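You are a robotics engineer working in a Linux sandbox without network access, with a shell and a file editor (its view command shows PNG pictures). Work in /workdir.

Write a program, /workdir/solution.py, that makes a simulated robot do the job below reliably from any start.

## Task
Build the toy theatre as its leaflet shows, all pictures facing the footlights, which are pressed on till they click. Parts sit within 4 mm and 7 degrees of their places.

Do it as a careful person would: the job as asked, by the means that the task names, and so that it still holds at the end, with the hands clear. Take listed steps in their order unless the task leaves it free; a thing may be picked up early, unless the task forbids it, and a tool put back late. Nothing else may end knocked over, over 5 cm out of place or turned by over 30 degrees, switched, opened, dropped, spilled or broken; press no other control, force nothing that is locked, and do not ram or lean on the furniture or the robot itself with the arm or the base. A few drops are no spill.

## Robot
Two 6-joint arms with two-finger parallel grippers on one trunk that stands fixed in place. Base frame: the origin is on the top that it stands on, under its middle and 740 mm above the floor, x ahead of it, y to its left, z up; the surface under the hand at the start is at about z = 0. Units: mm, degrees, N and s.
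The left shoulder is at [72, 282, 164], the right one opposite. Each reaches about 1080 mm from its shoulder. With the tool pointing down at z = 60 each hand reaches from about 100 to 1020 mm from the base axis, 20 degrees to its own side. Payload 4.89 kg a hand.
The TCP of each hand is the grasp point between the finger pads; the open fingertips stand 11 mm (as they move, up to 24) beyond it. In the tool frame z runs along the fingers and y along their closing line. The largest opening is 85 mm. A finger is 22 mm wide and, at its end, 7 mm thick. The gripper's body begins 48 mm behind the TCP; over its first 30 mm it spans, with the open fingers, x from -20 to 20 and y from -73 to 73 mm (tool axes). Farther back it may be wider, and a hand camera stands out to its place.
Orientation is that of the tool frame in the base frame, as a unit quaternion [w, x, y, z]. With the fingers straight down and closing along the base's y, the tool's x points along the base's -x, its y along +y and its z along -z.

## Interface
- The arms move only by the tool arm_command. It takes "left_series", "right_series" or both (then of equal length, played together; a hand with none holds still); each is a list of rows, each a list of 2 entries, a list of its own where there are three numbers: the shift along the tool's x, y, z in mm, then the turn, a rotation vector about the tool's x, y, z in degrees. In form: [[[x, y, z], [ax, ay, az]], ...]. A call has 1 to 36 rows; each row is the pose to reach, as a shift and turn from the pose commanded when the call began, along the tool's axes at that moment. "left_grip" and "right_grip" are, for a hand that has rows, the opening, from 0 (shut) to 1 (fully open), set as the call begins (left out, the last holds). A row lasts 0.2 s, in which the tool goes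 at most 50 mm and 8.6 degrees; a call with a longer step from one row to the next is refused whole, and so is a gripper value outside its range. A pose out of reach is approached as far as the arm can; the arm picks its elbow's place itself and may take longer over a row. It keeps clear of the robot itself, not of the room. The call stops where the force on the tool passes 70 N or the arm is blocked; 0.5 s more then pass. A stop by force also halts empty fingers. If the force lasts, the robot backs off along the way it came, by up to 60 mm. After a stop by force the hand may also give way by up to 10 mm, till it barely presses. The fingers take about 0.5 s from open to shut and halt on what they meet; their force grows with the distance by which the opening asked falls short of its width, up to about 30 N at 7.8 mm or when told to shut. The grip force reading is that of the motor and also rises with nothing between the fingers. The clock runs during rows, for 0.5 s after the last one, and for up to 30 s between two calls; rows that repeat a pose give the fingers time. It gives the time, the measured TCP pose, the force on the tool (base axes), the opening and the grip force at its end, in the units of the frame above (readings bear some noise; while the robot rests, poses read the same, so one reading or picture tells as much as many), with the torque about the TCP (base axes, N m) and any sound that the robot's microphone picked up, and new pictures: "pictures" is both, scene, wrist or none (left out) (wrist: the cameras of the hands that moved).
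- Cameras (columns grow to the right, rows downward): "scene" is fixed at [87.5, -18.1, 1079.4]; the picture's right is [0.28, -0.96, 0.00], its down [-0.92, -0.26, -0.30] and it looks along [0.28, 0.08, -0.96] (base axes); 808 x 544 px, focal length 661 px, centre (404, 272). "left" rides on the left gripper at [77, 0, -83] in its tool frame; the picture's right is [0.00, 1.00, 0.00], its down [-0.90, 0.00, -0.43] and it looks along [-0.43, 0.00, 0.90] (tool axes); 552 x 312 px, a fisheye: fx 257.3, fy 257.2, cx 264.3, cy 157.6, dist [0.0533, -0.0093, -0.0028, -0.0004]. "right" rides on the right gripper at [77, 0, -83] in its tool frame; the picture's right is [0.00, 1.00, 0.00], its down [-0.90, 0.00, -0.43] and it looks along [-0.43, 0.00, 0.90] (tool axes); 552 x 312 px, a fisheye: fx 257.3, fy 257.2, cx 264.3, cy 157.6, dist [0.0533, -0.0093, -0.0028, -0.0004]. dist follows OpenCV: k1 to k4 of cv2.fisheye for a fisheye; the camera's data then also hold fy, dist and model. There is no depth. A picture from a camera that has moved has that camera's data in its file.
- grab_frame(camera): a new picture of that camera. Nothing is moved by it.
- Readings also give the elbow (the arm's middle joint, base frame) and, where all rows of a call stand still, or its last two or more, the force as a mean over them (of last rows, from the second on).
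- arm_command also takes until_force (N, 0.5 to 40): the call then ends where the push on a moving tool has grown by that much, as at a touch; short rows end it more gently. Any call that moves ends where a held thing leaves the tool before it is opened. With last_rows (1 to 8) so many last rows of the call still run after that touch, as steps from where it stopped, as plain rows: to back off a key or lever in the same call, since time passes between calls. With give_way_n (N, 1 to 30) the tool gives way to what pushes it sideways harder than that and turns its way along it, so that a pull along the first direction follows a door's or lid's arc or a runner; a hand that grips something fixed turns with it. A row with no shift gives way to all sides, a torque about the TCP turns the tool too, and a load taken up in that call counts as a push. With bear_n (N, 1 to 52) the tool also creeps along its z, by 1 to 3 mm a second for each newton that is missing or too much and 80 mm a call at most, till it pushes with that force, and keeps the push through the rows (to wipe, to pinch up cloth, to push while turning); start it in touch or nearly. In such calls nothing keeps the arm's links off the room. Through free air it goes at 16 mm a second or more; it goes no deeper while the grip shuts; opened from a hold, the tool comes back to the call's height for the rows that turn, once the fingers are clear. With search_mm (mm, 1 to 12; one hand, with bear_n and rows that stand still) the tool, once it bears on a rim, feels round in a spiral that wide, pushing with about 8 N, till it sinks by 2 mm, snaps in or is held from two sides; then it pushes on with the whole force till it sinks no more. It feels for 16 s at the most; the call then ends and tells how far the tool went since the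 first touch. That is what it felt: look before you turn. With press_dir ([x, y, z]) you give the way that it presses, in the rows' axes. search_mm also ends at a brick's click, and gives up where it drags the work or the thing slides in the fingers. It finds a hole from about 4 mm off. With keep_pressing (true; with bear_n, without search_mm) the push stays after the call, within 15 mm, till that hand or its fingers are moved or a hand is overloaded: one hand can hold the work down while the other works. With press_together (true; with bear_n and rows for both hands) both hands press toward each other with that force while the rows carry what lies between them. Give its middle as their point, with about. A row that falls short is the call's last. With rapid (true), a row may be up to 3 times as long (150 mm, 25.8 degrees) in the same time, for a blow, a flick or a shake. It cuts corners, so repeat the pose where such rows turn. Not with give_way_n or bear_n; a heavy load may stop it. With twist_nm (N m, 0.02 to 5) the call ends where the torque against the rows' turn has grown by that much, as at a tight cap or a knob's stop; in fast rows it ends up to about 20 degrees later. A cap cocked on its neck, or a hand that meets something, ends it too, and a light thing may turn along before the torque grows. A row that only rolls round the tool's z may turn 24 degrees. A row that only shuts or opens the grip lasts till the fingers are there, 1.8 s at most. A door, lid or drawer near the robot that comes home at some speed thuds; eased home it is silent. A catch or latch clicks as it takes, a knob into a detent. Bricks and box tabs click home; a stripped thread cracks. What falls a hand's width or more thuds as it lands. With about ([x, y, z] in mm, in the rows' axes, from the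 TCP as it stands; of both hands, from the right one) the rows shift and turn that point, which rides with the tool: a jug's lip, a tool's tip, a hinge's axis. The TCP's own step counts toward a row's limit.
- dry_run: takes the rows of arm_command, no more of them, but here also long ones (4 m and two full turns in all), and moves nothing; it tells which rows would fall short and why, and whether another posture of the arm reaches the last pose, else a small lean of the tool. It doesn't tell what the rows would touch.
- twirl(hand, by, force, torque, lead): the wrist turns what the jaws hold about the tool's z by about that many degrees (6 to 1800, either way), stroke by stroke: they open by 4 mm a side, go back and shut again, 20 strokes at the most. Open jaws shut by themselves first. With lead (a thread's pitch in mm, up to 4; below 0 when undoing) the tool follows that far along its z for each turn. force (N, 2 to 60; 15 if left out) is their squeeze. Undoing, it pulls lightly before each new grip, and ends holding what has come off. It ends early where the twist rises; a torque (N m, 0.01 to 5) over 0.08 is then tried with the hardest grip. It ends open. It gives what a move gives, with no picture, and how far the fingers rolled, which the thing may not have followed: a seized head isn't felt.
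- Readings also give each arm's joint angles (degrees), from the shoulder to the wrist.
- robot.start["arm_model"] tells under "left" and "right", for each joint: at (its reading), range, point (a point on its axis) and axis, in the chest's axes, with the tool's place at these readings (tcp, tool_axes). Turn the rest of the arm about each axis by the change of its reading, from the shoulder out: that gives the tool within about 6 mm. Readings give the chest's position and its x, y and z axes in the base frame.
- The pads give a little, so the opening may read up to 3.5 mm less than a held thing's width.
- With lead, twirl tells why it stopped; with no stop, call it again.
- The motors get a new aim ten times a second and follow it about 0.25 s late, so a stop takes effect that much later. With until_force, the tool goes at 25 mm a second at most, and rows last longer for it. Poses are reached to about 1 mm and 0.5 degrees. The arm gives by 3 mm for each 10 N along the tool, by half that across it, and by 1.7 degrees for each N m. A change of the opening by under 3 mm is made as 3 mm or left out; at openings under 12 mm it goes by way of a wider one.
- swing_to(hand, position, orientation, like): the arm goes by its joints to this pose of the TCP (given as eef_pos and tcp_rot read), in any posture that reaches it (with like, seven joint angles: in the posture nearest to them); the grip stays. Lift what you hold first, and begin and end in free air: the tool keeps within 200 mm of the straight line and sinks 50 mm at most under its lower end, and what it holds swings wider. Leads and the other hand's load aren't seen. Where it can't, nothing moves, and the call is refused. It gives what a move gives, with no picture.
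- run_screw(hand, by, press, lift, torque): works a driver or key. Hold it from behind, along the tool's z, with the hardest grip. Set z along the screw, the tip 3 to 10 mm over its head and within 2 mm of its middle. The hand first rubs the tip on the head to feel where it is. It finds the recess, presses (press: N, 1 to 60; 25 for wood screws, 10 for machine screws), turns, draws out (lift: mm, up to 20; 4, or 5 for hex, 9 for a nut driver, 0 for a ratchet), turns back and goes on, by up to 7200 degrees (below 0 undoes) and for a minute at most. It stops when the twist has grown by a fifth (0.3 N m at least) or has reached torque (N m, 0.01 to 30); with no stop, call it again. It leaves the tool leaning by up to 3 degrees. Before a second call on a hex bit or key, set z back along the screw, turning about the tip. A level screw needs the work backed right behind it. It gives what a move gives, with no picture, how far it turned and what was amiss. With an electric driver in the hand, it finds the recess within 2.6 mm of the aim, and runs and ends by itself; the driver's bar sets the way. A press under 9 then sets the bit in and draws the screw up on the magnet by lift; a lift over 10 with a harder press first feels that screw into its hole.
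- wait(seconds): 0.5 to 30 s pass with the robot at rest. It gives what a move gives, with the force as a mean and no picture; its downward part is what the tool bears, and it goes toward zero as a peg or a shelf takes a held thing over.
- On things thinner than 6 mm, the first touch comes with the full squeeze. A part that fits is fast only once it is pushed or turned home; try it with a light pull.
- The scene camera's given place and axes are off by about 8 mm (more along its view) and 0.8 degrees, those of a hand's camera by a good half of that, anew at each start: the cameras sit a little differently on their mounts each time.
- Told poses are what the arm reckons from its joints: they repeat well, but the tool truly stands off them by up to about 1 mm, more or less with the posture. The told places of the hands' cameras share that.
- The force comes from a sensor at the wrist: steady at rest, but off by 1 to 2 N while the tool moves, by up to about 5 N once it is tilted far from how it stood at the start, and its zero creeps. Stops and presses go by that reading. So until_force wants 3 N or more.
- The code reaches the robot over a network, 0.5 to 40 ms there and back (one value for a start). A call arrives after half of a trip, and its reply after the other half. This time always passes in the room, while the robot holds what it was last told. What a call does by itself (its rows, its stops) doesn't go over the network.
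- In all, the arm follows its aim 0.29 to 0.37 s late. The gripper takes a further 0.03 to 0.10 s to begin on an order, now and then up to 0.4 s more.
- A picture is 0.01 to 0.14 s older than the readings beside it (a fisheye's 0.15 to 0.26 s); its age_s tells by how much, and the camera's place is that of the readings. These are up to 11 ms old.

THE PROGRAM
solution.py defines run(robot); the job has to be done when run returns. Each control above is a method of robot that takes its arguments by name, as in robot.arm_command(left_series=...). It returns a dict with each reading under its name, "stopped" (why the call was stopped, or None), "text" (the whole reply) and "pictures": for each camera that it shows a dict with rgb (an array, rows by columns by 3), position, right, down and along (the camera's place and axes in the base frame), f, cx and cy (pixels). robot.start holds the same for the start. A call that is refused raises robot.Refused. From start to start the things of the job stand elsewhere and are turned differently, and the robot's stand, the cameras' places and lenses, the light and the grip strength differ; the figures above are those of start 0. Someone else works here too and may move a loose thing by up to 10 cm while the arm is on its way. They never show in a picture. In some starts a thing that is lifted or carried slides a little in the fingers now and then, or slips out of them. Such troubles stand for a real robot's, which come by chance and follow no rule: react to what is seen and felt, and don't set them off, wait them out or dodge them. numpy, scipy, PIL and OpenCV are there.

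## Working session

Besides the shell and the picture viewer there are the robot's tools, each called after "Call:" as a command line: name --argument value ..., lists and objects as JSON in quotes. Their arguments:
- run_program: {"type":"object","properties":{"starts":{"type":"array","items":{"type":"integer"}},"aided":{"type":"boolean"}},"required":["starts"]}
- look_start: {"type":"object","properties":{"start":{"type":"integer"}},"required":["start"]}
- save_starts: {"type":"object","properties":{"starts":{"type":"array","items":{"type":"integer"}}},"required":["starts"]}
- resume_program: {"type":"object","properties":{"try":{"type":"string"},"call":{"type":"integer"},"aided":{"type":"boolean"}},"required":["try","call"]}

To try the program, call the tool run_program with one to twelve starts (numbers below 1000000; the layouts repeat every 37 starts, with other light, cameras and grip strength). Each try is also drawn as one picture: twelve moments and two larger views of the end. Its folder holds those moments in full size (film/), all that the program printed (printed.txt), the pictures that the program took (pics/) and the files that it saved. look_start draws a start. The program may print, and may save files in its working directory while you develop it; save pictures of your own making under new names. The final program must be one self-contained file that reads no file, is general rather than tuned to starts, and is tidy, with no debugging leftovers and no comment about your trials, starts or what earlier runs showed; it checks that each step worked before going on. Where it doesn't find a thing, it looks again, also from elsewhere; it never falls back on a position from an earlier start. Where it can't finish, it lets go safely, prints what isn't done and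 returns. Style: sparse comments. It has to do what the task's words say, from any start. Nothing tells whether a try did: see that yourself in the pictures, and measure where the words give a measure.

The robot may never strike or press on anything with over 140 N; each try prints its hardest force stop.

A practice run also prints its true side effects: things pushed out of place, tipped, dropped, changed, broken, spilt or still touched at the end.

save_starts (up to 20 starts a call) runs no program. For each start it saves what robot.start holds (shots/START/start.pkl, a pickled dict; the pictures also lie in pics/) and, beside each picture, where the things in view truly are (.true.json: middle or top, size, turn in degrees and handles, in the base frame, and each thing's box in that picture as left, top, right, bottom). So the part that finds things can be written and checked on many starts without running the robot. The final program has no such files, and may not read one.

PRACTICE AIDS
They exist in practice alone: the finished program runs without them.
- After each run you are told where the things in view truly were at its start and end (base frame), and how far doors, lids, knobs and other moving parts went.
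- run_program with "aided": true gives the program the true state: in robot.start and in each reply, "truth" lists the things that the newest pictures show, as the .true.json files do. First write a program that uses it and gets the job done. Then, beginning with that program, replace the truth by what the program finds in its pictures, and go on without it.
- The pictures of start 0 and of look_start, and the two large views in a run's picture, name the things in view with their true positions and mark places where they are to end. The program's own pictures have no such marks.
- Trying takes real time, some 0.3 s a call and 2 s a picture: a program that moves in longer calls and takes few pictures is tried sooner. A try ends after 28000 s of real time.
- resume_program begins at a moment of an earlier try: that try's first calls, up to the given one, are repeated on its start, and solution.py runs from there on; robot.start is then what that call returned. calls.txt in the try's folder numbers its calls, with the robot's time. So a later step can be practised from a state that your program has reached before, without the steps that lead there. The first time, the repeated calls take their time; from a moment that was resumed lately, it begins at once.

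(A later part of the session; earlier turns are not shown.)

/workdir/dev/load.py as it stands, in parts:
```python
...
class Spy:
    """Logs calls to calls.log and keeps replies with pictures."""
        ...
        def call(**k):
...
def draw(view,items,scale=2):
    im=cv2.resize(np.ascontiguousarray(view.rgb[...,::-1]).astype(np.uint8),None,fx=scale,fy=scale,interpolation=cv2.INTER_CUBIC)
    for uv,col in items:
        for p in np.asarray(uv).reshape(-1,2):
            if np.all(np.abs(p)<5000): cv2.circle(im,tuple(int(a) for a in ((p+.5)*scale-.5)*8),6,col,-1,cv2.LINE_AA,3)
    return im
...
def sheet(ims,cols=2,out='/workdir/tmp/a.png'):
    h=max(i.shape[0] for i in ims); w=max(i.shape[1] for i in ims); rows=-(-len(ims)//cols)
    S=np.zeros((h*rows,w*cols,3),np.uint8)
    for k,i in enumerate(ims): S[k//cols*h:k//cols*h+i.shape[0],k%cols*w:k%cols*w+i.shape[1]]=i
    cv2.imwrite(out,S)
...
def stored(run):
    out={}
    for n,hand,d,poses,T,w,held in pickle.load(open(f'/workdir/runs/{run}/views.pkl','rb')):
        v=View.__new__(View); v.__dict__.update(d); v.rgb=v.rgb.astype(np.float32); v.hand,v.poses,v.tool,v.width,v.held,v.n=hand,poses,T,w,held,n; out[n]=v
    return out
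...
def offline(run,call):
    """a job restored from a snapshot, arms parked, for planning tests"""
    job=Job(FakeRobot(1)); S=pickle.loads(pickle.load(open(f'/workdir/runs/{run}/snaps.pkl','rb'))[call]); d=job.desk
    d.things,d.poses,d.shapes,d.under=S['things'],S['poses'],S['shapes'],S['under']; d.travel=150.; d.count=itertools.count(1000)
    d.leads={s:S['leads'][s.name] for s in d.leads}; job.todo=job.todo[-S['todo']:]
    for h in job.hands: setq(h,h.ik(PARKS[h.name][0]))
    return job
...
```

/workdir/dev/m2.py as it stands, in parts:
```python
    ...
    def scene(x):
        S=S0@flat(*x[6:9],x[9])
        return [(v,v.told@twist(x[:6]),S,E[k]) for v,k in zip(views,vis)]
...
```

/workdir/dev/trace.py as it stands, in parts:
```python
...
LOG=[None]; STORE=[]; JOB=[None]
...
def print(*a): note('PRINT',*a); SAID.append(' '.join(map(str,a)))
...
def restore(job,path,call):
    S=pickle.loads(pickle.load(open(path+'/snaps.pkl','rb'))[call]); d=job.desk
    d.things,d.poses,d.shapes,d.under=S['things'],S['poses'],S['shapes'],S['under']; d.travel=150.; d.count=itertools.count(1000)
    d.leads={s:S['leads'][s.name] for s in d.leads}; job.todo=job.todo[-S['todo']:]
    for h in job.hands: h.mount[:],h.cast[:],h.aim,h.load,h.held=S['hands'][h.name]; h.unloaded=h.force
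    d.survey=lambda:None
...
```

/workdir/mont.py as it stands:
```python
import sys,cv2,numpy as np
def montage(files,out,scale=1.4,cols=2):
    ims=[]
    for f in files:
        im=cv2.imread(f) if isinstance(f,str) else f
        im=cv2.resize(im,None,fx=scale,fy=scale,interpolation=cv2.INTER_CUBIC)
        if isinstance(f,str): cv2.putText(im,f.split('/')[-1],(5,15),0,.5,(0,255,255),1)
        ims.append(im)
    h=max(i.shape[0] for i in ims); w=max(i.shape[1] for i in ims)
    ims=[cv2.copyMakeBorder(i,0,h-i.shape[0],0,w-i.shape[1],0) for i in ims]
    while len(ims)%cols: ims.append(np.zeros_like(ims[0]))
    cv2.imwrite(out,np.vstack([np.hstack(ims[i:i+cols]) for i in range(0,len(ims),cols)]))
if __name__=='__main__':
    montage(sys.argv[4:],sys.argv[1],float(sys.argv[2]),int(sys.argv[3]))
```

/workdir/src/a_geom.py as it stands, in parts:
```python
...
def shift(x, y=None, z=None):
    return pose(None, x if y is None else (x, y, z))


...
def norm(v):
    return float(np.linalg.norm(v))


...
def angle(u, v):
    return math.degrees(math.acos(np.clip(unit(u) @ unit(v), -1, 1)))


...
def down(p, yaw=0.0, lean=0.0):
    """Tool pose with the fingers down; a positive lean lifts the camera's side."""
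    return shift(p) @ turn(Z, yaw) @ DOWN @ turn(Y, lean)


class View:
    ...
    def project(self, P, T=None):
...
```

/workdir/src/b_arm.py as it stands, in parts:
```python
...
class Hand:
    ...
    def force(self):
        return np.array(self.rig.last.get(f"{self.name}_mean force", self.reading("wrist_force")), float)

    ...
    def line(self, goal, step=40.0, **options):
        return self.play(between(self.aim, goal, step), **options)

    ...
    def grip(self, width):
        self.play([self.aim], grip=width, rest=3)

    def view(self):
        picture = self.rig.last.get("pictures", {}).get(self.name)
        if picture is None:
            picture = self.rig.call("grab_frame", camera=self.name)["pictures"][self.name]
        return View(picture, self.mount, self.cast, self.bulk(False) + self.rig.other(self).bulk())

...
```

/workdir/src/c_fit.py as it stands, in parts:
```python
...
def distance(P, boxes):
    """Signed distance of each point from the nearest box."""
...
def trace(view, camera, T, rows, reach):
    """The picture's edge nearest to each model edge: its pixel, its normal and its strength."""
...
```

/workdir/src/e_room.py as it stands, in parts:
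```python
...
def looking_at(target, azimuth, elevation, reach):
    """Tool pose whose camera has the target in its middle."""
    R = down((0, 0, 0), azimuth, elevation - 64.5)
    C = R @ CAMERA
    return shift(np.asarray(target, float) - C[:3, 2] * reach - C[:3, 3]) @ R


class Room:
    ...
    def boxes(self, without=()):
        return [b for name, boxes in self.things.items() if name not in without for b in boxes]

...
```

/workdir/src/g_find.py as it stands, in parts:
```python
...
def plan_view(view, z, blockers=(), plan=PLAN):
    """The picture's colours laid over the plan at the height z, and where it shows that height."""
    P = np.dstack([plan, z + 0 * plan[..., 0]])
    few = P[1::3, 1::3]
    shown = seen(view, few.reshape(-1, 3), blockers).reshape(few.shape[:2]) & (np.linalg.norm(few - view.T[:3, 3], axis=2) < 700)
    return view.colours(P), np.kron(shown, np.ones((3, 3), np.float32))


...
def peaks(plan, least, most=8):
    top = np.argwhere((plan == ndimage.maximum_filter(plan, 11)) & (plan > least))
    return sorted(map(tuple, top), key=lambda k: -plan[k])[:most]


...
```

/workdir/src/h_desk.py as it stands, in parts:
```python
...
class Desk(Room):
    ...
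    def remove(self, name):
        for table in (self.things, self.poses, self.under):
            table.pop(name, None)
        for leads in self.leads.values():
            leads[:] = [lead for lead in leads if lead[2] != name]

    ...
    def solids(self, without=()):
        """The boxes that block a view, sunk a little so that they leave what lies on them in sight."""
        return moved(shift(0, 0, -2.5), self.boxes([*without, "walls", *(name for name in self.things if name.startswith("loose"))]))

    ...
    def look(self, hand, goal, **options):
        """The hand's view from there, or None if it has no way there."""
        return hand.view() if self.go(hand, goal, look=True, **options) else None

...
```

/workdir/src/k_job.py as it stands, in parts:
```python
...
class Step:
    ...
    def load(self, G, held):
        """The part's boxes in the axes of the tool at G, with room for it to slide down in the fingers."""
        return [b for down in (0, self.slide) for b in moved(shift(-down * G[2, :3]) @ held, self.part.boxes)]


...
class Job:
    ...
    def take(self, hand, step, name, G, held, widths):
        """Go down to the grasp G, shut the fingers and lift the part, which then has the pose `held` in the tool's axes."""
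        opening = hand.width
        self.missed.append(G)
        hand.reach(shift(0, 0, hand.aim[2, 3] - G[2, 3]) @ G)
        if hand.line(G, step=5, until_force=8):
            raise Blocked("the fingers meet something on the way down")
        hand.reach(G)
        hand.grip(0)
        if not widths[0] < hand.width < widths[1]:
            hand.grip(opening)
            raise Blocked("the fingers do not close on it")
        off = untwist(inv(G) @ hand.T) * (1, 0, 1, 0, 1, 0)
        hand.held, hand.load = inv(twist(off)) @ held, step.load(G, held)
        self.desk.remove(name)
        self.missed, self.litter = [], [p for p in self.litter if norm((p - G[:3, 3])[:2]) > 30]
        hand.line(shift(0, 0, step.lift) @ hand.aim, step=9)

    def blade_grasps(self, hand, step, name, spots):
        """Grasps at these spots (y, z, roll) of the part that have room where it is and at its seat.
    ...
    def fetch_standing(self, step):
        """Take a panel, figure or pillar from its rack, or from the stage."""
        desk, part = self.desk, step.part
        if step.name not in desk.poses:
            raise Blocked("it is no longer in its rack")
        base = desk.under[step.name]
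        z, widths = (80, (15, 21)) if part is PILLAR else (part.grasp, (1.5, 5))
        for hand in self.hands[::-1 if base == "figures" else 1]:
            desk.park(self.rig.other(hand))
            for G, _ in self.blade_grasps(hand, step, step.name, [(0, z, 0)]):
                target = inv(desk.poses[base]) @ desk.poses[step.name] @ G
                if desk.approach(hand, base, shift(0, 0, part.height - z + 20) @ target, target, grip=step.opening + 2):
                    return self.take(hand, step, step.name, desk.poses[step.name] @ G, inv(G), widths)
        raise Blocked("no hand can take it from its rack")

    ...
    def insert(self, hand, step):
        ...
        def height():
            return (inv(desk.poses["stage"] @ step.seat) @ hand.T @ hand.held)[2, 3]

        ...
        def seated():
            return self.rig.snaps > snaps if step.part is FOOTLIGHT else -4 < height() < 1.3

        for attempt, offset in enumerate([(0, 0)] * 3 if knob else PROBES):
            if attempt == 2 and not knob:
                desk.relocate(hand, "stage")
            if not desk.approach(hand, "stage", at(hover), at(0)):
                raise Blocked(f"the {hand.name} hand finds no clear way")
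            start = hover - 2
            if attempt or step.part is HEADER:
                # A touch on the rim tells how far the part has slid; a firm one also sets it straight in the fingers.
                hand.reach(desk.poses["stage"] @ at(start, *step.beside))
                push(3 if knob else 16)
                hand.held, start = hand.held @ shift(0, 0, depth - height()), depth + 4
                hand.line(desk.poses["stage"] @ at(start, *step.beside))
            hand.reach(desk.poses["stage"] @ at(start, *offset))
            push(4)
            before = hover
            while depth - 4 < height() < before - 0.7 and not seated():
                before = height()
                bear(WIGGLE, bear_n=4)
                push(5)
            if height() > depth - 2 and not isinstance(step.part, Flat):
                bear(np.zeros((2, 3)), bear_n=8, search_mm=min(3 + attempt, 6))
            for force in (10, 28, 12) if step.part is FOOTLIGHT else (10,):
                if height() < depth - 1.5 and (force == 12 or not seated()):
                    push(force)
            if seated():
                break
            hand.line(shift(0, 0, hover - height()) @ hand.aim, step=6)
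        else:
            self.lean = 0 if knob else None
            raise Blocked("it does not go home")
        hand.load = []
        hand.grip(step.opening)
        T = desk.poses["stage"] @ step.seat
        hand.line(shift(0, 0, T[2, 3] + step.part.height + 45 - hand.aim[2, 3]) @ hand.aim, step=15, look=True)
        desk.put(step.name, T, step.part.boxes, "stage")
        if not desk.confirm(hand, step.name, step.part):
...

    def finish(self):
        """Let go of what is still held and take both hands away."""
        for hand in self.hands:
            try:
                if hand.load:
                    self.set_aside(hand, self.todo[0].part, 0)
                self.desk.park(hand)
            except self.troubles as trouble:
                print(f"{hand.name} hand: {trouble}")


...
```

View /workdir/tmp/a.png

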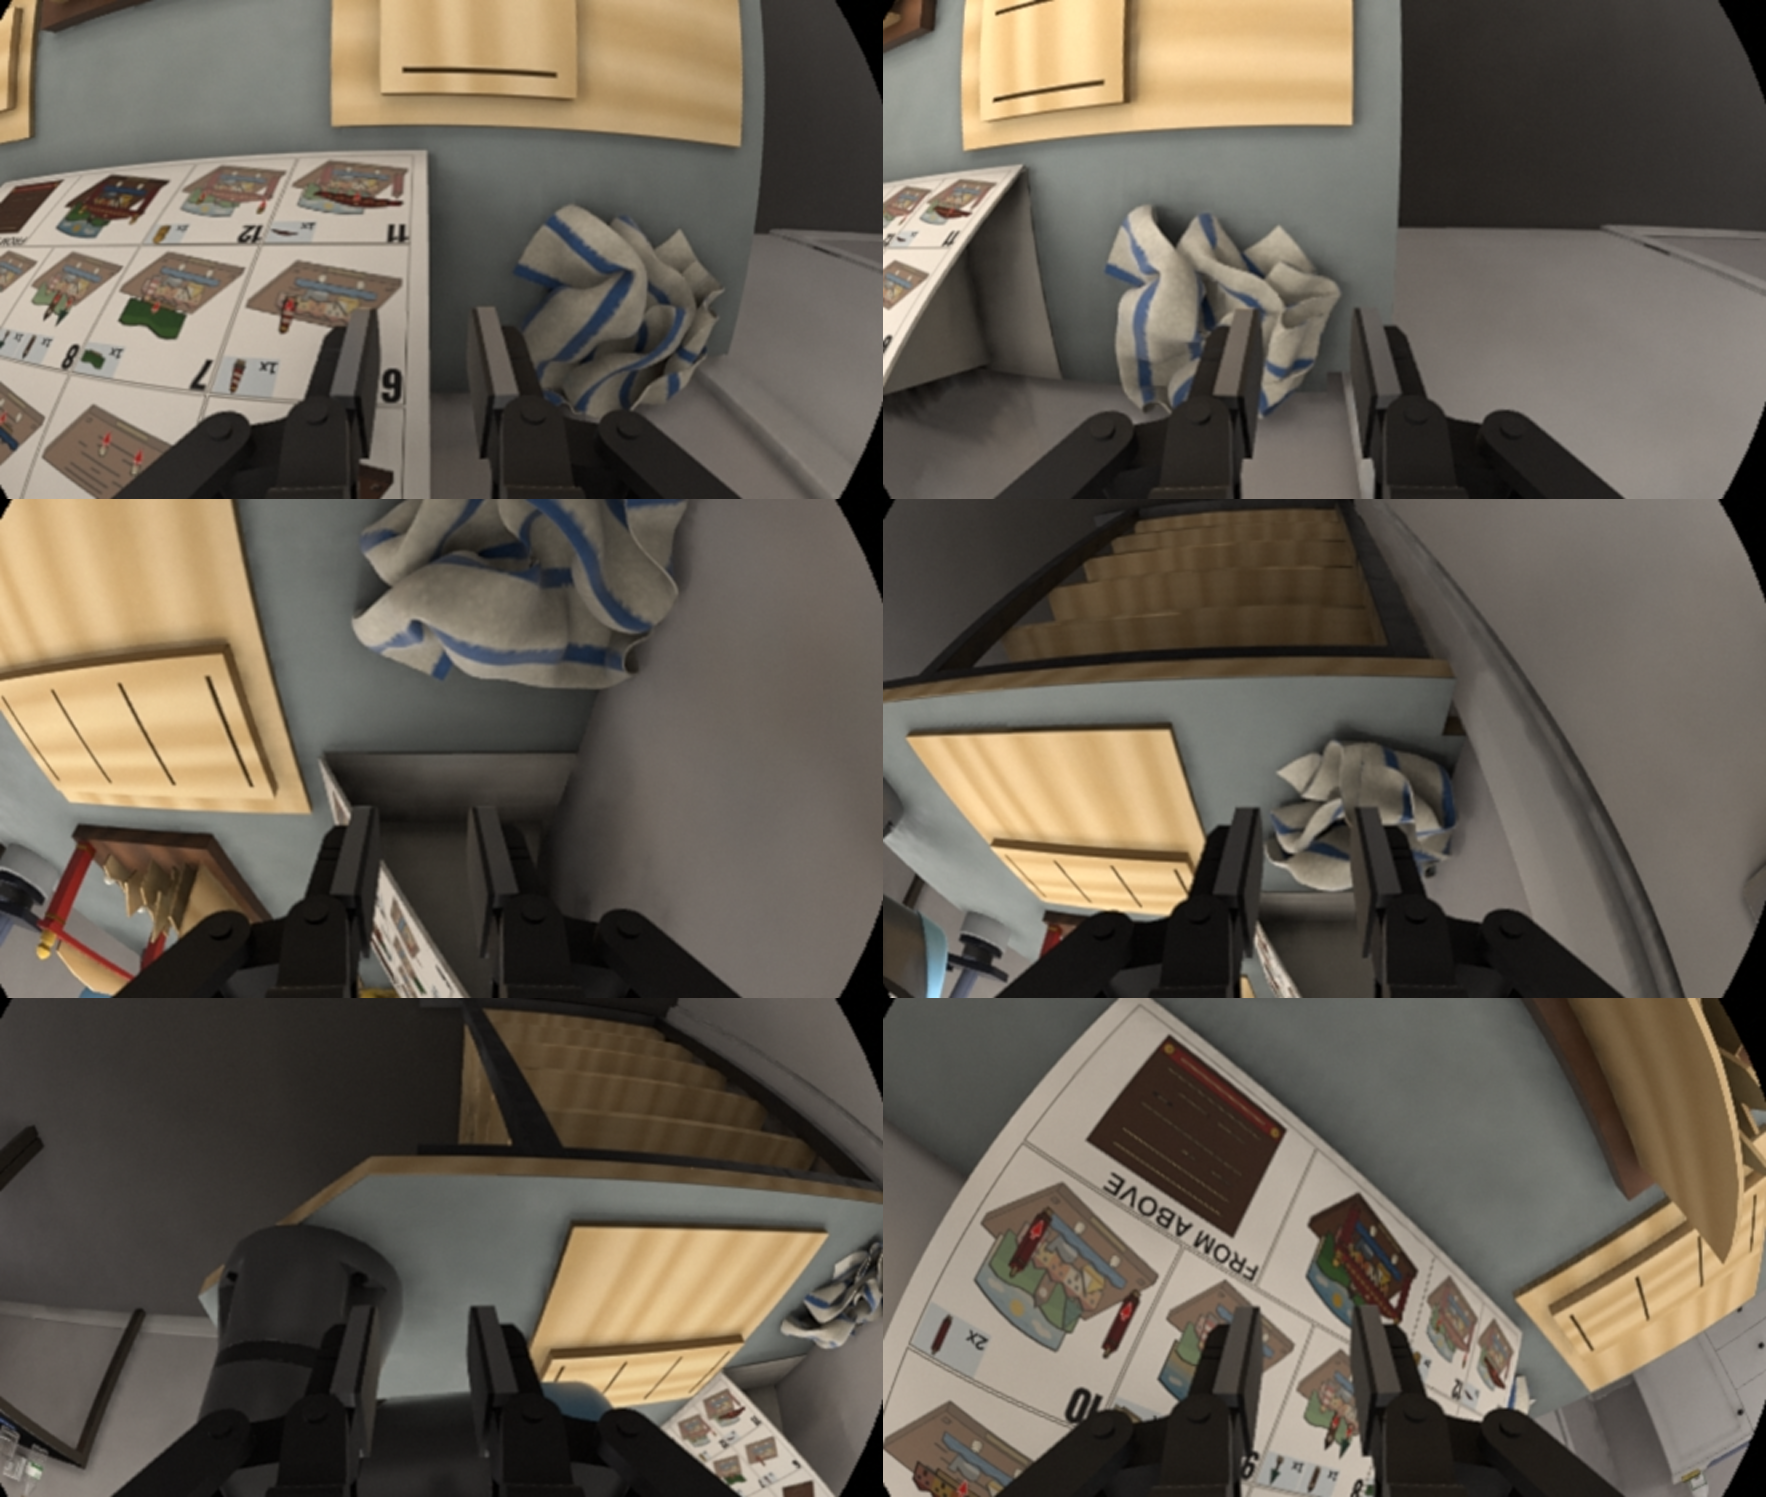

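```bash
cd /workdir && python - <<'E'
p='src/k_job.py'; s=open(p).read()
s=s.replace('''        self.desk.remove(name)
        self.missed, self.litter = [], [p for p in self.litter if norm((p - G[:3, 3])[:2]) > 30]
        hand.line(shift(0, 0, step.lift) @ hand.aim, step=9)
''','''        self.missed, self.litter = [], [p for p in self.litter if norm((p - G[:3, 3])[:2]) > 30]
        hand.line(shift(0, 0, step.lift) @ hand.aim, step=9)
        self.desk.remove(name)
''')
s=s.replace('''            for G, _ in self.blade_grasps(hand, step, step.name, [(0, z, 0)]):
''','''            for G, _ in self.blade_grasps(hand, step, step.name, [(y, z, 0) for y in along]):
''')
s=s.replace('''        for hand in self.hands[::-1 if base == "figures" else 1]:
''','''        along = (0, 22, -22, 40, -40) if base == "panels" else (0,)
        for hand in self.hands[::-1 if base == "figures" else 1]:
''')
s=s.replace('''            if attempt or step.part is HEADER:
''','''            if attempt or not knob:
''')
s=s.replace('''            if seated():
                break
            hand.line(shift(0, 0, hover - height()) @ hand.aim, step=6)
''','''            if seated() or not self.withdraw(hand, step):
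                break
            hand.line(shift(0, 0, hover - height()) @ hand.aim, step=6)
''')
s=s.replace('''    def finish(self):''','''    def withdraw(self, hand, step):
        """Draw the part out again. If the stage comes along, set it down and take a new hold; False if the part stays fast."""
        low = hand.aim
        for _ in range(2):
            hand.line(shift(0, 0, step.depth + 2) @ low, step=4)
            if hand.force[2] > hand.unloaded[2] - 2:
                return True
            hand.line(low, step=4)
            hand.grip(hand.width + 8)
            hand.grip(0)
        return False

    def finish(self):''')
open(p,'w').write(s)
E
cat > dev/t1.py <<'E'
exec(open('/workdir/dev/load.py').read())
job=offline('020_start12',87); d=job.desk; h=job.rig.left; step=job.todo[0]
print([(n,d.poses[n][:3,3].round()) for n in d.things if n.startswith('loose')])
for G,_ in job.blade_grasps(h,step,'waves',[(y,16.5,0) for y in (0,22,-22,40,-40)]): print(G[:3,3].round(1),round(angle(G[:3,2],-Z)))
E
python dev/t1.py | head; grep -n "^25[0-9]\|^30[0-9]" runs/020_start14/calls.txt | head -3; grep -B1 -A1 "SNAP finial 2" runs/020_start14/calls.log | cut -c1-60;  grep -B3 "SNAP finial 2" runs/020_start14/calls.log | cut -c1-60; grep "^301 t" runs/020_start14/calls.log | cut -c1-30
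```

```text
[('loose footlight 2', array([614., 444.,   0.])), ('loose footlight 3', array([ 84., 500.,   0.])), ('loose finial 8', array([182., 440.,   0.])), ('loose finial 9', array([264., 270.,   9.])), ('loose header 12', array([ 311., -383.,    0.]))]
[-0.  22.  40.5] 0
[-0.  22.  40.5] 0
[ -0.  -40.   40.5] 0
[ 0.  17.  42.4] 12
[-0.  17.  42.4] 12
[ -0.  -45.   42.4] 12
[ 0.  12.2 43.2] 24
[-0.  12.2 43.2] 24
[  0.  -31.8  43.2] 24
250:250 458.2 s dry_run
251:251 460.9 s arm_command
252:252 462.0 s arm_command
# PRINT finial 1: in place
# SNAP finial 2 at call 301
302 t738.3 arm_ {'left_series': '14r [226.0, 38.7, 5.4, 8.2,
# refine 1v T(239.0,113.9,133.0|y0.6 t0) => [T(239.1,113.1,1
# confirm left finial 1 => True
# PRINT finial 1: in place
# SNAP finial 2 at call 301
301 t734.5 arm_ {'left_series'
```

```bash
cd /workdir && grep -n " 734.5 s\| 738.3 s" runs/020_start14/calls.txt; grep -A1 "SNAP finial 2" runs/019_start17/calls.log | cut -c1-40; grep "^313 t" runs/019_start17/calls.log | cut -c1-20;  cat > dev/x1.py <<'E'
exec(open('/workdir/dev/trace.py').read())
import builtins
def run(robot):
    LOG[0]=Spy(robot); job=Job(LOG[0]); restore(job,'/workdir/runs/020_start14',301); d=job.desk; h=job.rig.left
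    def tell(tag):
        t=[x for x in job.rig.last.get('truth',[]) if 'finial' in x['name'] or 'towel' in x['name']]
        builtins.print(tag,[(x['name'][:6],[round(c) for c in x['centre']]) for x in t if x['centre'][2]<100])
    try:
        p=np.array([655,430,15.])
        for az,el,r in ((0,35,200),(-45,35,200),(-90,35,220),(30,40,200),(0,75,220),(-70,20,220)):
            v=d.look(h,looking_at(p,az,el,r)); tell(f'{az},{el} {bool(v)}')
        d.go(h,down((640,430,110)),grip=50); h.line(down((640,430,40)),step=8,until_force=6); builtins.print(h.T[:3,3].round(),h.force)
        h.grip(0); builtins.print('w',h.width)
        for z in (90,140,200,260):
            h.line(down((640,430,z)),step=10,look=True); h.view(); job.rig.call('grab_frame',camera='scene'); tell(f'z{z} F{h.force}')
        h.line(down((640,430,45)),step=10); h.grip(50); h.line(down((640,430,140)),step=10,look=True); h.view(); tell('back')
    finally: pickle.dump(STORE,open('views.pkl','wb'))
E
echo "exec(open('/workdir/dev/x1.py').read())" > solution.py
```

```text
382:382 734.5 s arm_command
384:384 738.3 s arm_command
# SNAP finial 2 at call 313
314 t760.2 arm_ {'left_series': '14r [20
313 t756.4 arm_ {'le
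```

Call:
resume_program --try "020_start14" --call 382 --aided true

```text
start 14: the program ran to its end; ended at 789 s after 25 calls; force stops 0; side effects: none; picture: runs/021_start14/film.png
truly, at the start (base frame, mm): theatre stage middle [321.0, 17.0, 14.0], turned -90.0 degrees; waves panel middle [291.0, 279.0, 27.0], turned -90.0 degrees; sailing boat figure middle [393.0, -300.0, 44.0], turned -92.0 degrees; whale figure middle [396.0, -201.0, 37.0], turned -92.0 degrees; lighthouse figure middle [465.0, -242.0, 58.0], turned -92.0 degrees; houses panel middle [361.0, 279.0, 41.0], turned -90.0 degrees; fir tree figure middle [463.0, -312.0, 59.0], turned -92.0 degrees; clock tower figure middle [467.0, -172.0, 60.0], turned -92.0 degrees; hills panel middle [431.0, 279.0, 54.0], turned -90.0 degrees; sky panel middle [503.0, 279.0, 68.0], turned -90.0 degrees; pillar middle [391.0, -395.0, 77.0], turned -92.0 degrees; finial middle [306.0, 408.0, 25.0], turned 41.0 degrees; pillar middle [461.0, -397.0, 77.0], turned -92.0 degrees; theatre header middle [343.0, -277.0, 30.0], turned -93.0 degrees; footlight middle [201.0, 410.0, 9.0], turned 3.0 degrees; footlight middle [425.0, 492.0, 18.0], turned -45.0 degrees
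truly, at the end (base frame, mm): theatre stage middle [319.0, 16.0, 14.0], turned -89.0 degrees; waves panel middle [267.0, 16.0, 25.0], turned -89.0 degrees; sailing boat figure middle [290.0, 55.0, 42.0], turned -89.0 degrees; whale figure middle [290.0, -10.0, 35.0], turned -89.0 degrees; lighthouse figure middle [312.0, -48.0, 56.0], turned -89.0 degrees; houses panel middle [333.0, 17.0, 39.0], turned -89.0 degrees; fir tree figure middle [353.0, 76.0, 57.0], turned -89.0 degrees; clock tower figure middle [355.0, 22.0, 58.0], turned -90.0 degrees; hills panel middle [379.0, 17.0, 52.0], turned -89.0 degrees; sky panel middle [399.0, 17.0, 66.0], turned -89.0 degrees; pillar middle [240.0, 113.0, 75.0], turned -90.0 degrees; finial middle [240.0, 113.0, 148.0], turned -49.0 degrees; pillar middle [242.0, -82.0, 75.0], turned -89.0 degrees; theatre header middle [241.0, 16.0, 146.0], turned -89.0 degrees; footlight middle [239.0, 55.0, 29.0], turned -86.0 degrees; footlight middle [240.0, -25.0, 29.0], turned -134.0 degrees
0,35 True []
-45,35 True []
-90,35 True []
30,40 True []
0,75 False []
-70,20 True []
[640. 430.  40.] [-0.6  0.6  0. ]
w 2.0
z90 F[-0.45  0.58 -0.97] []
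z140 F[-0.13  0.68 -1.15] []
z200 F[-0.24  0.33 -1.03] []
z260 F[-0.24  0.33 -1.22] [('finial', [691, 359, 16])]
back [('finial', [690, 360, 16])]
```

```bash
cd /workdir && rm -f tmp/a.png; python - <<'E'
exec(open('/workdir/dev/load.py').read())
import glob
print(sorted(glob.glob('runs/021_start14/pics/*.png')))
V=stored('021_start14'); print(list(V))
ims=[draw(V[n],[(V[n].project([691,359,16]),(0,0,255))],1.3) for n in list(V)[-3:]]
sc=sorted(glob.glob('runs/021_start14/pics/*scene.png'))
ims+=[cv2.resize(cv2.imread(f)[60:330,0:400],(717,405)) for f in sc[-3:]]
sheet(ims,2)
E
```

```text
['runs/021_start14/pics/431_left.png', 'runs/021_start14/pics/433_left.png', 'runs/021_start14/pics/436_left.png', 'runs/021_start14/pics/438_left.png', 'runs/021_start14/pics/440_left.png', 'runs/021_start14/pics/442_left.png', 'runs/021_start14/pics/447_left.png', 'runs/021_start14/pics/448_scene.png', 'runs/021_start14/pics/449_left.png', 'runs/021_start14/pics/450_scene.png', 'runs/021_start14/pics/451_left.png', 'runs/021_start14/pics/452_scene.png', 'runs/021_start14/pics/453_left.png', 'runs/021_start14/pics/454_scene.png', 'runs/021_start14/pics/457_left.png']
[1, 2, 3, 4, 5, 9, 11, 13, 15, 19]
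```

View /workdir/tmp/a.png

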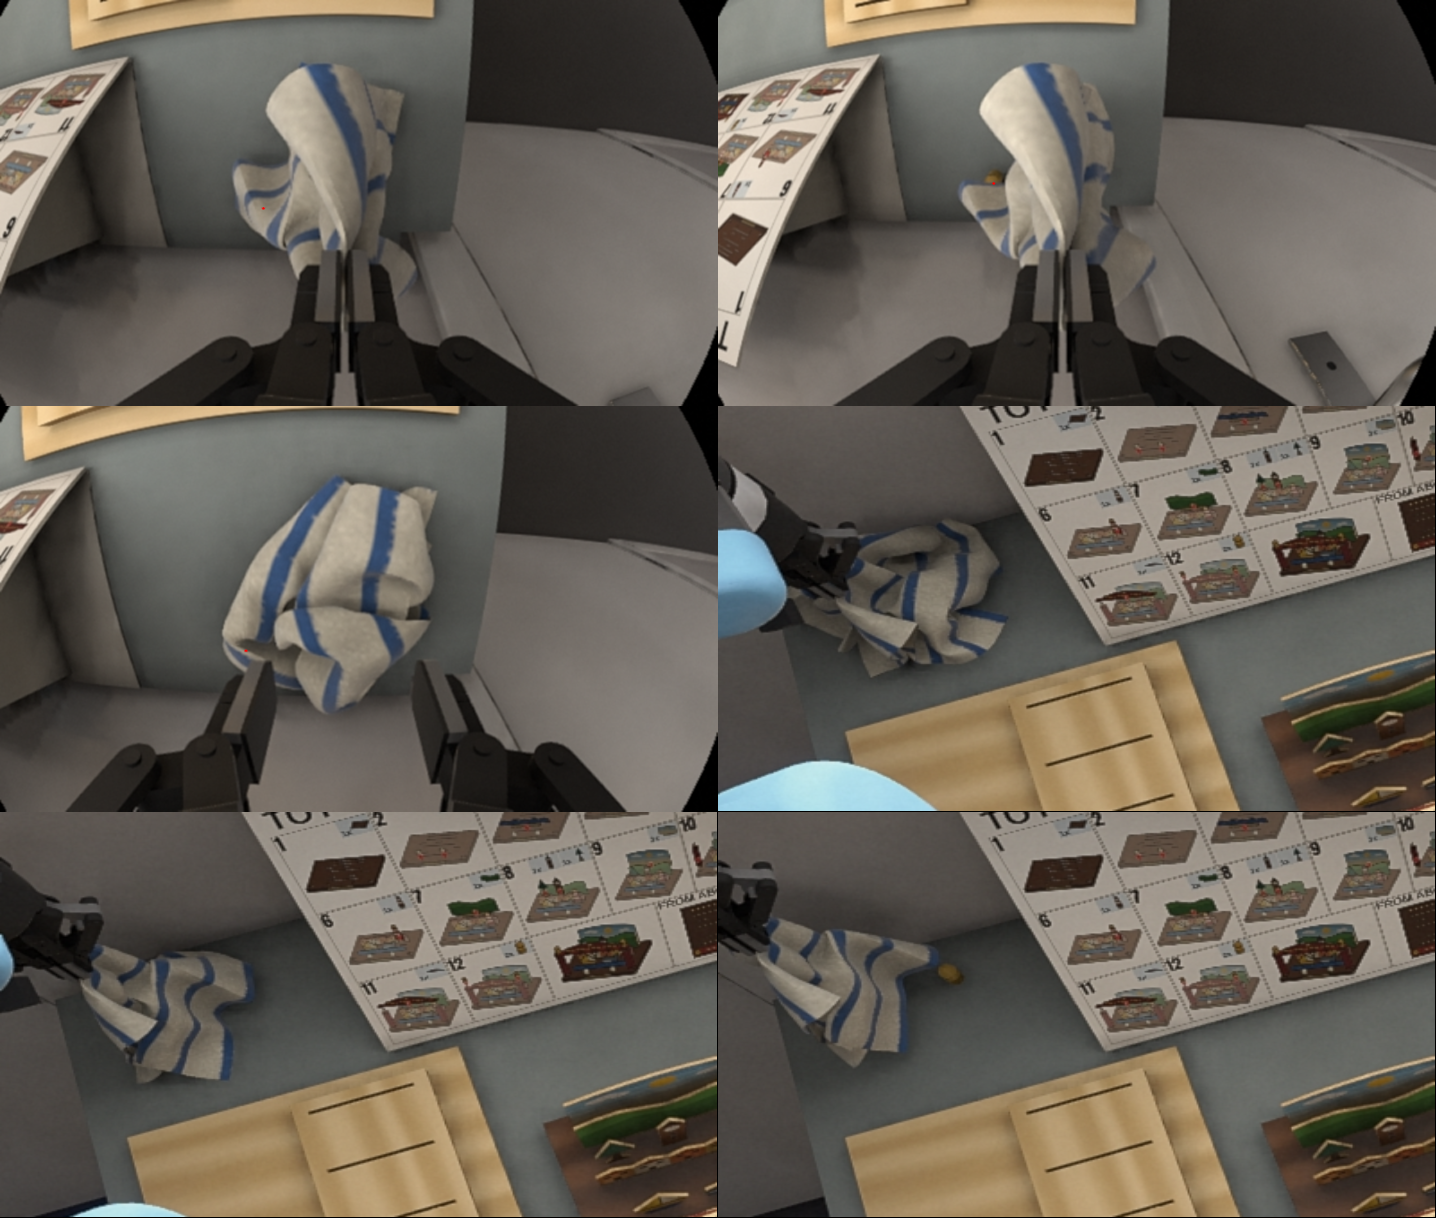

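```bash
cd /workdir && rm -f tmp/a.png; python - <<'E'
exec(open('/workdir/dev/load.py').read())
ims=[]
for n in range(37):
    im=cv2.resize(cv2.imread(f'shots/{n}/pics/000_scene.png'),(300,202),interpolation=cv2.INTER_AREA); cv2.putText(im,str(n),(4,196),0,.6,(0,255,255),2); ims.append(im)
sheet(ims,6)
E
```

```text
(no output)
```

View /workdir/tmp/a.png

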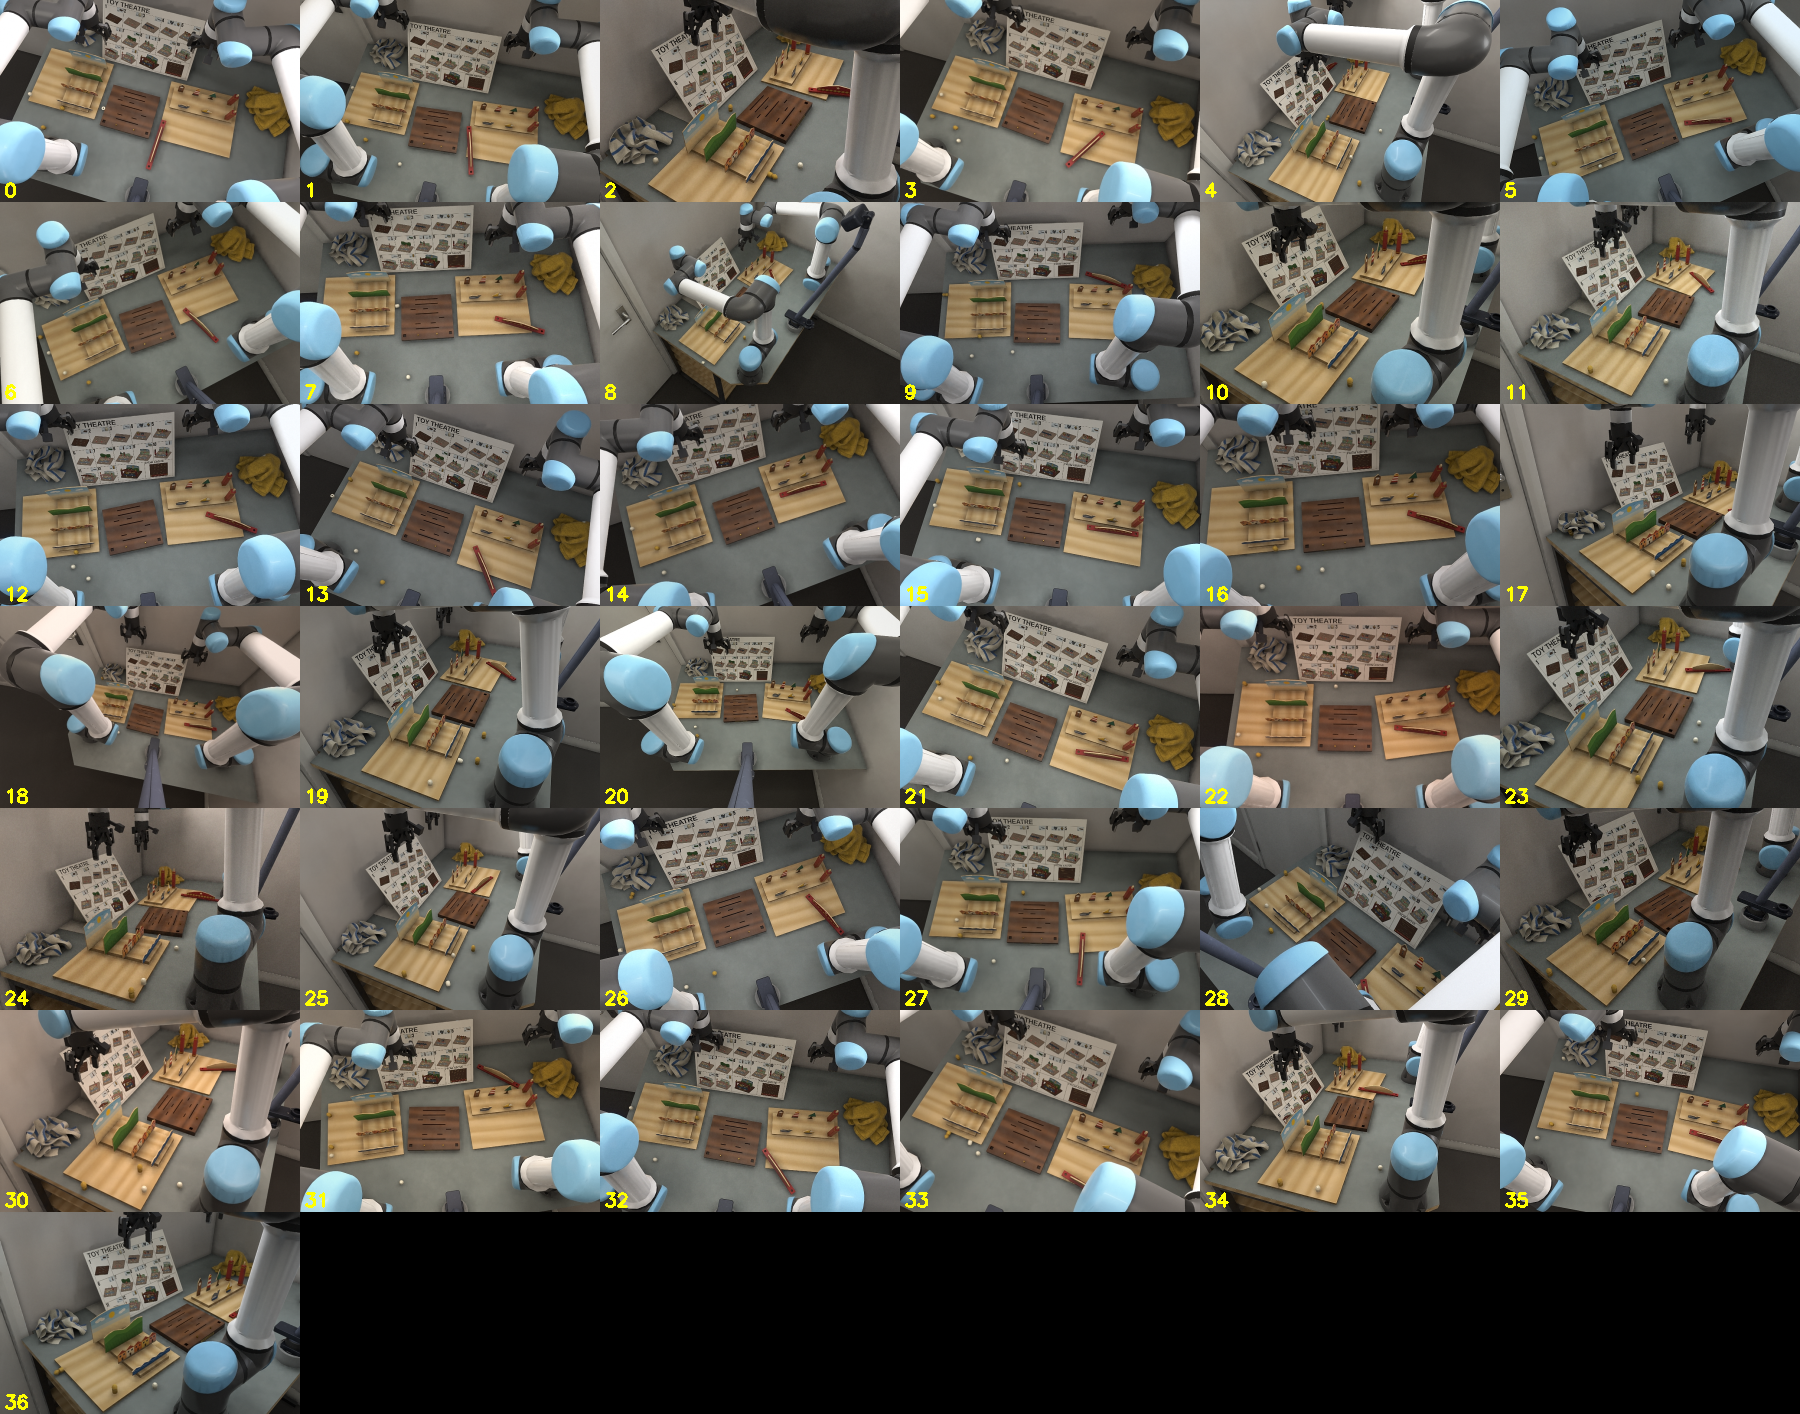

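```bash
cd /workdir && cat > dev/t4.py <<'E'
exec(open('/workdir/dev/load.py').read())
def creases(views, blockers):
    total,count=0.,0.
    for view in views:
        (r,b,light),shown=plan_view(view,20,blockers)
        light=light.astype(np.float32)
        edge=np.abs(cv2.GaussianBlur(light,(0,0),1)-cv2.GaussianBlur(light,(0,0),3))>0.025
        shown=shown*(np.linalg.norm(PLAN-view.T[:2,3],axis=2)<0.9*view.T[2,3])
        total=total+shown*edge; count=count+shown
    return total/np.maximum(count,1)
ims=[]
for run,call,ns in (('020_start14',301,range(302,315)),('019_start17',313,range(314,325)),('020_start14',23,range(11)),('019_start4',23,range(11))):
    V=stored(run); vs=[V[n] for n in ns if n in V]; job=offline(run,call); d=job.desk
    c=creases(vs,d.solids())
    P=np.dstack([PLAN,5+0*PLAN[...,0]]).reshape(-1,3)
    free=distance(P,d.boxes([n for n in d.things if n.startswith('loose')])).reshape(c.shape)>12
    s=ndimage.gaussian_filter(c*free,18)
    i=np.unravel_index(s.argmax(),s.shape); print(run,PLAN[i],s.max().round(2),[(PLAN[k].tolist(),s[k].round(2)) for k in peaks(s,.1)])
    ims+=[np.dstack([np.clip(x*255,0,255).astype(np.uint8)]*3)[::-1,::-1] for x in (c*(free*.7+.3),s*2)]
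sheet(ims,2)
E
rm -f tmp/a.png; python dev/t4.py
```

```text
020_start14 [652. 406.] 0.73 [([652.0, 406.0], np.float32(0.73)), ([614.0, 244.0], np.float32(0.4)), ([584.0, 544.0], np.float32(0.33)), ([420.0, 548.0], np.float32(0.33)), ([198.0, 42.0], np.float32(0.18)), ([258.0, 154.0], np.float32(0.17)), ([524.0, -110.0], np.float32(0.15)), ([210.0, -140.0], np.float32(0.15))]
019_start17 [646. 406.] 0.7 [([646.0, 406.0], np.float32(0.7)), ([606.0, 254.0], np.float32(0.41)), ([586.0, 542.0], np.float32(0.34)), ([354.0, 532.0], np.float32(0.28)), ([214.0, 522.0], np.float32(0.28)), ([452.0, 540.0], np.float32(0.27)), ([76.0, -20.0], np.float32(0.15)), ([476.0, -86.0], np.float32(0.14))]
020_start14 [650. 394.] 0.76 [([650.0, 394.0], np.float32(0.76)), ([490.0, -526.0], np.float32(0.64)), ([640.0, 268.0], np.float32(0.49)), ([500.0, 546.0], np.float32(0.39)), ([124.0, 512.0], np.float32(0.3)), ([100.0, -350.0], np.float32(0.19)), ([152.0, 406.0], np.float32(0.16)), ([68.0, 342.0], np.float32(0.13))]
019_start4 [650. 494.] 0.76 [([650.0, 494.0], np.float32(0.76)), ([488.0, -436.0], np.float32(0.64)), ([672.0, -212.0], np.float32(0.52)), ([628.0, 334.0], np.float32(0.43)), ([504.0, 638.0], np.float32(0.32)), ([154.0, 624.0], np.float32(0.28)), ([166.0, 458.0], np.float32(0.22)), ([106.0, -352.0], np.float32(0.19))]
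```

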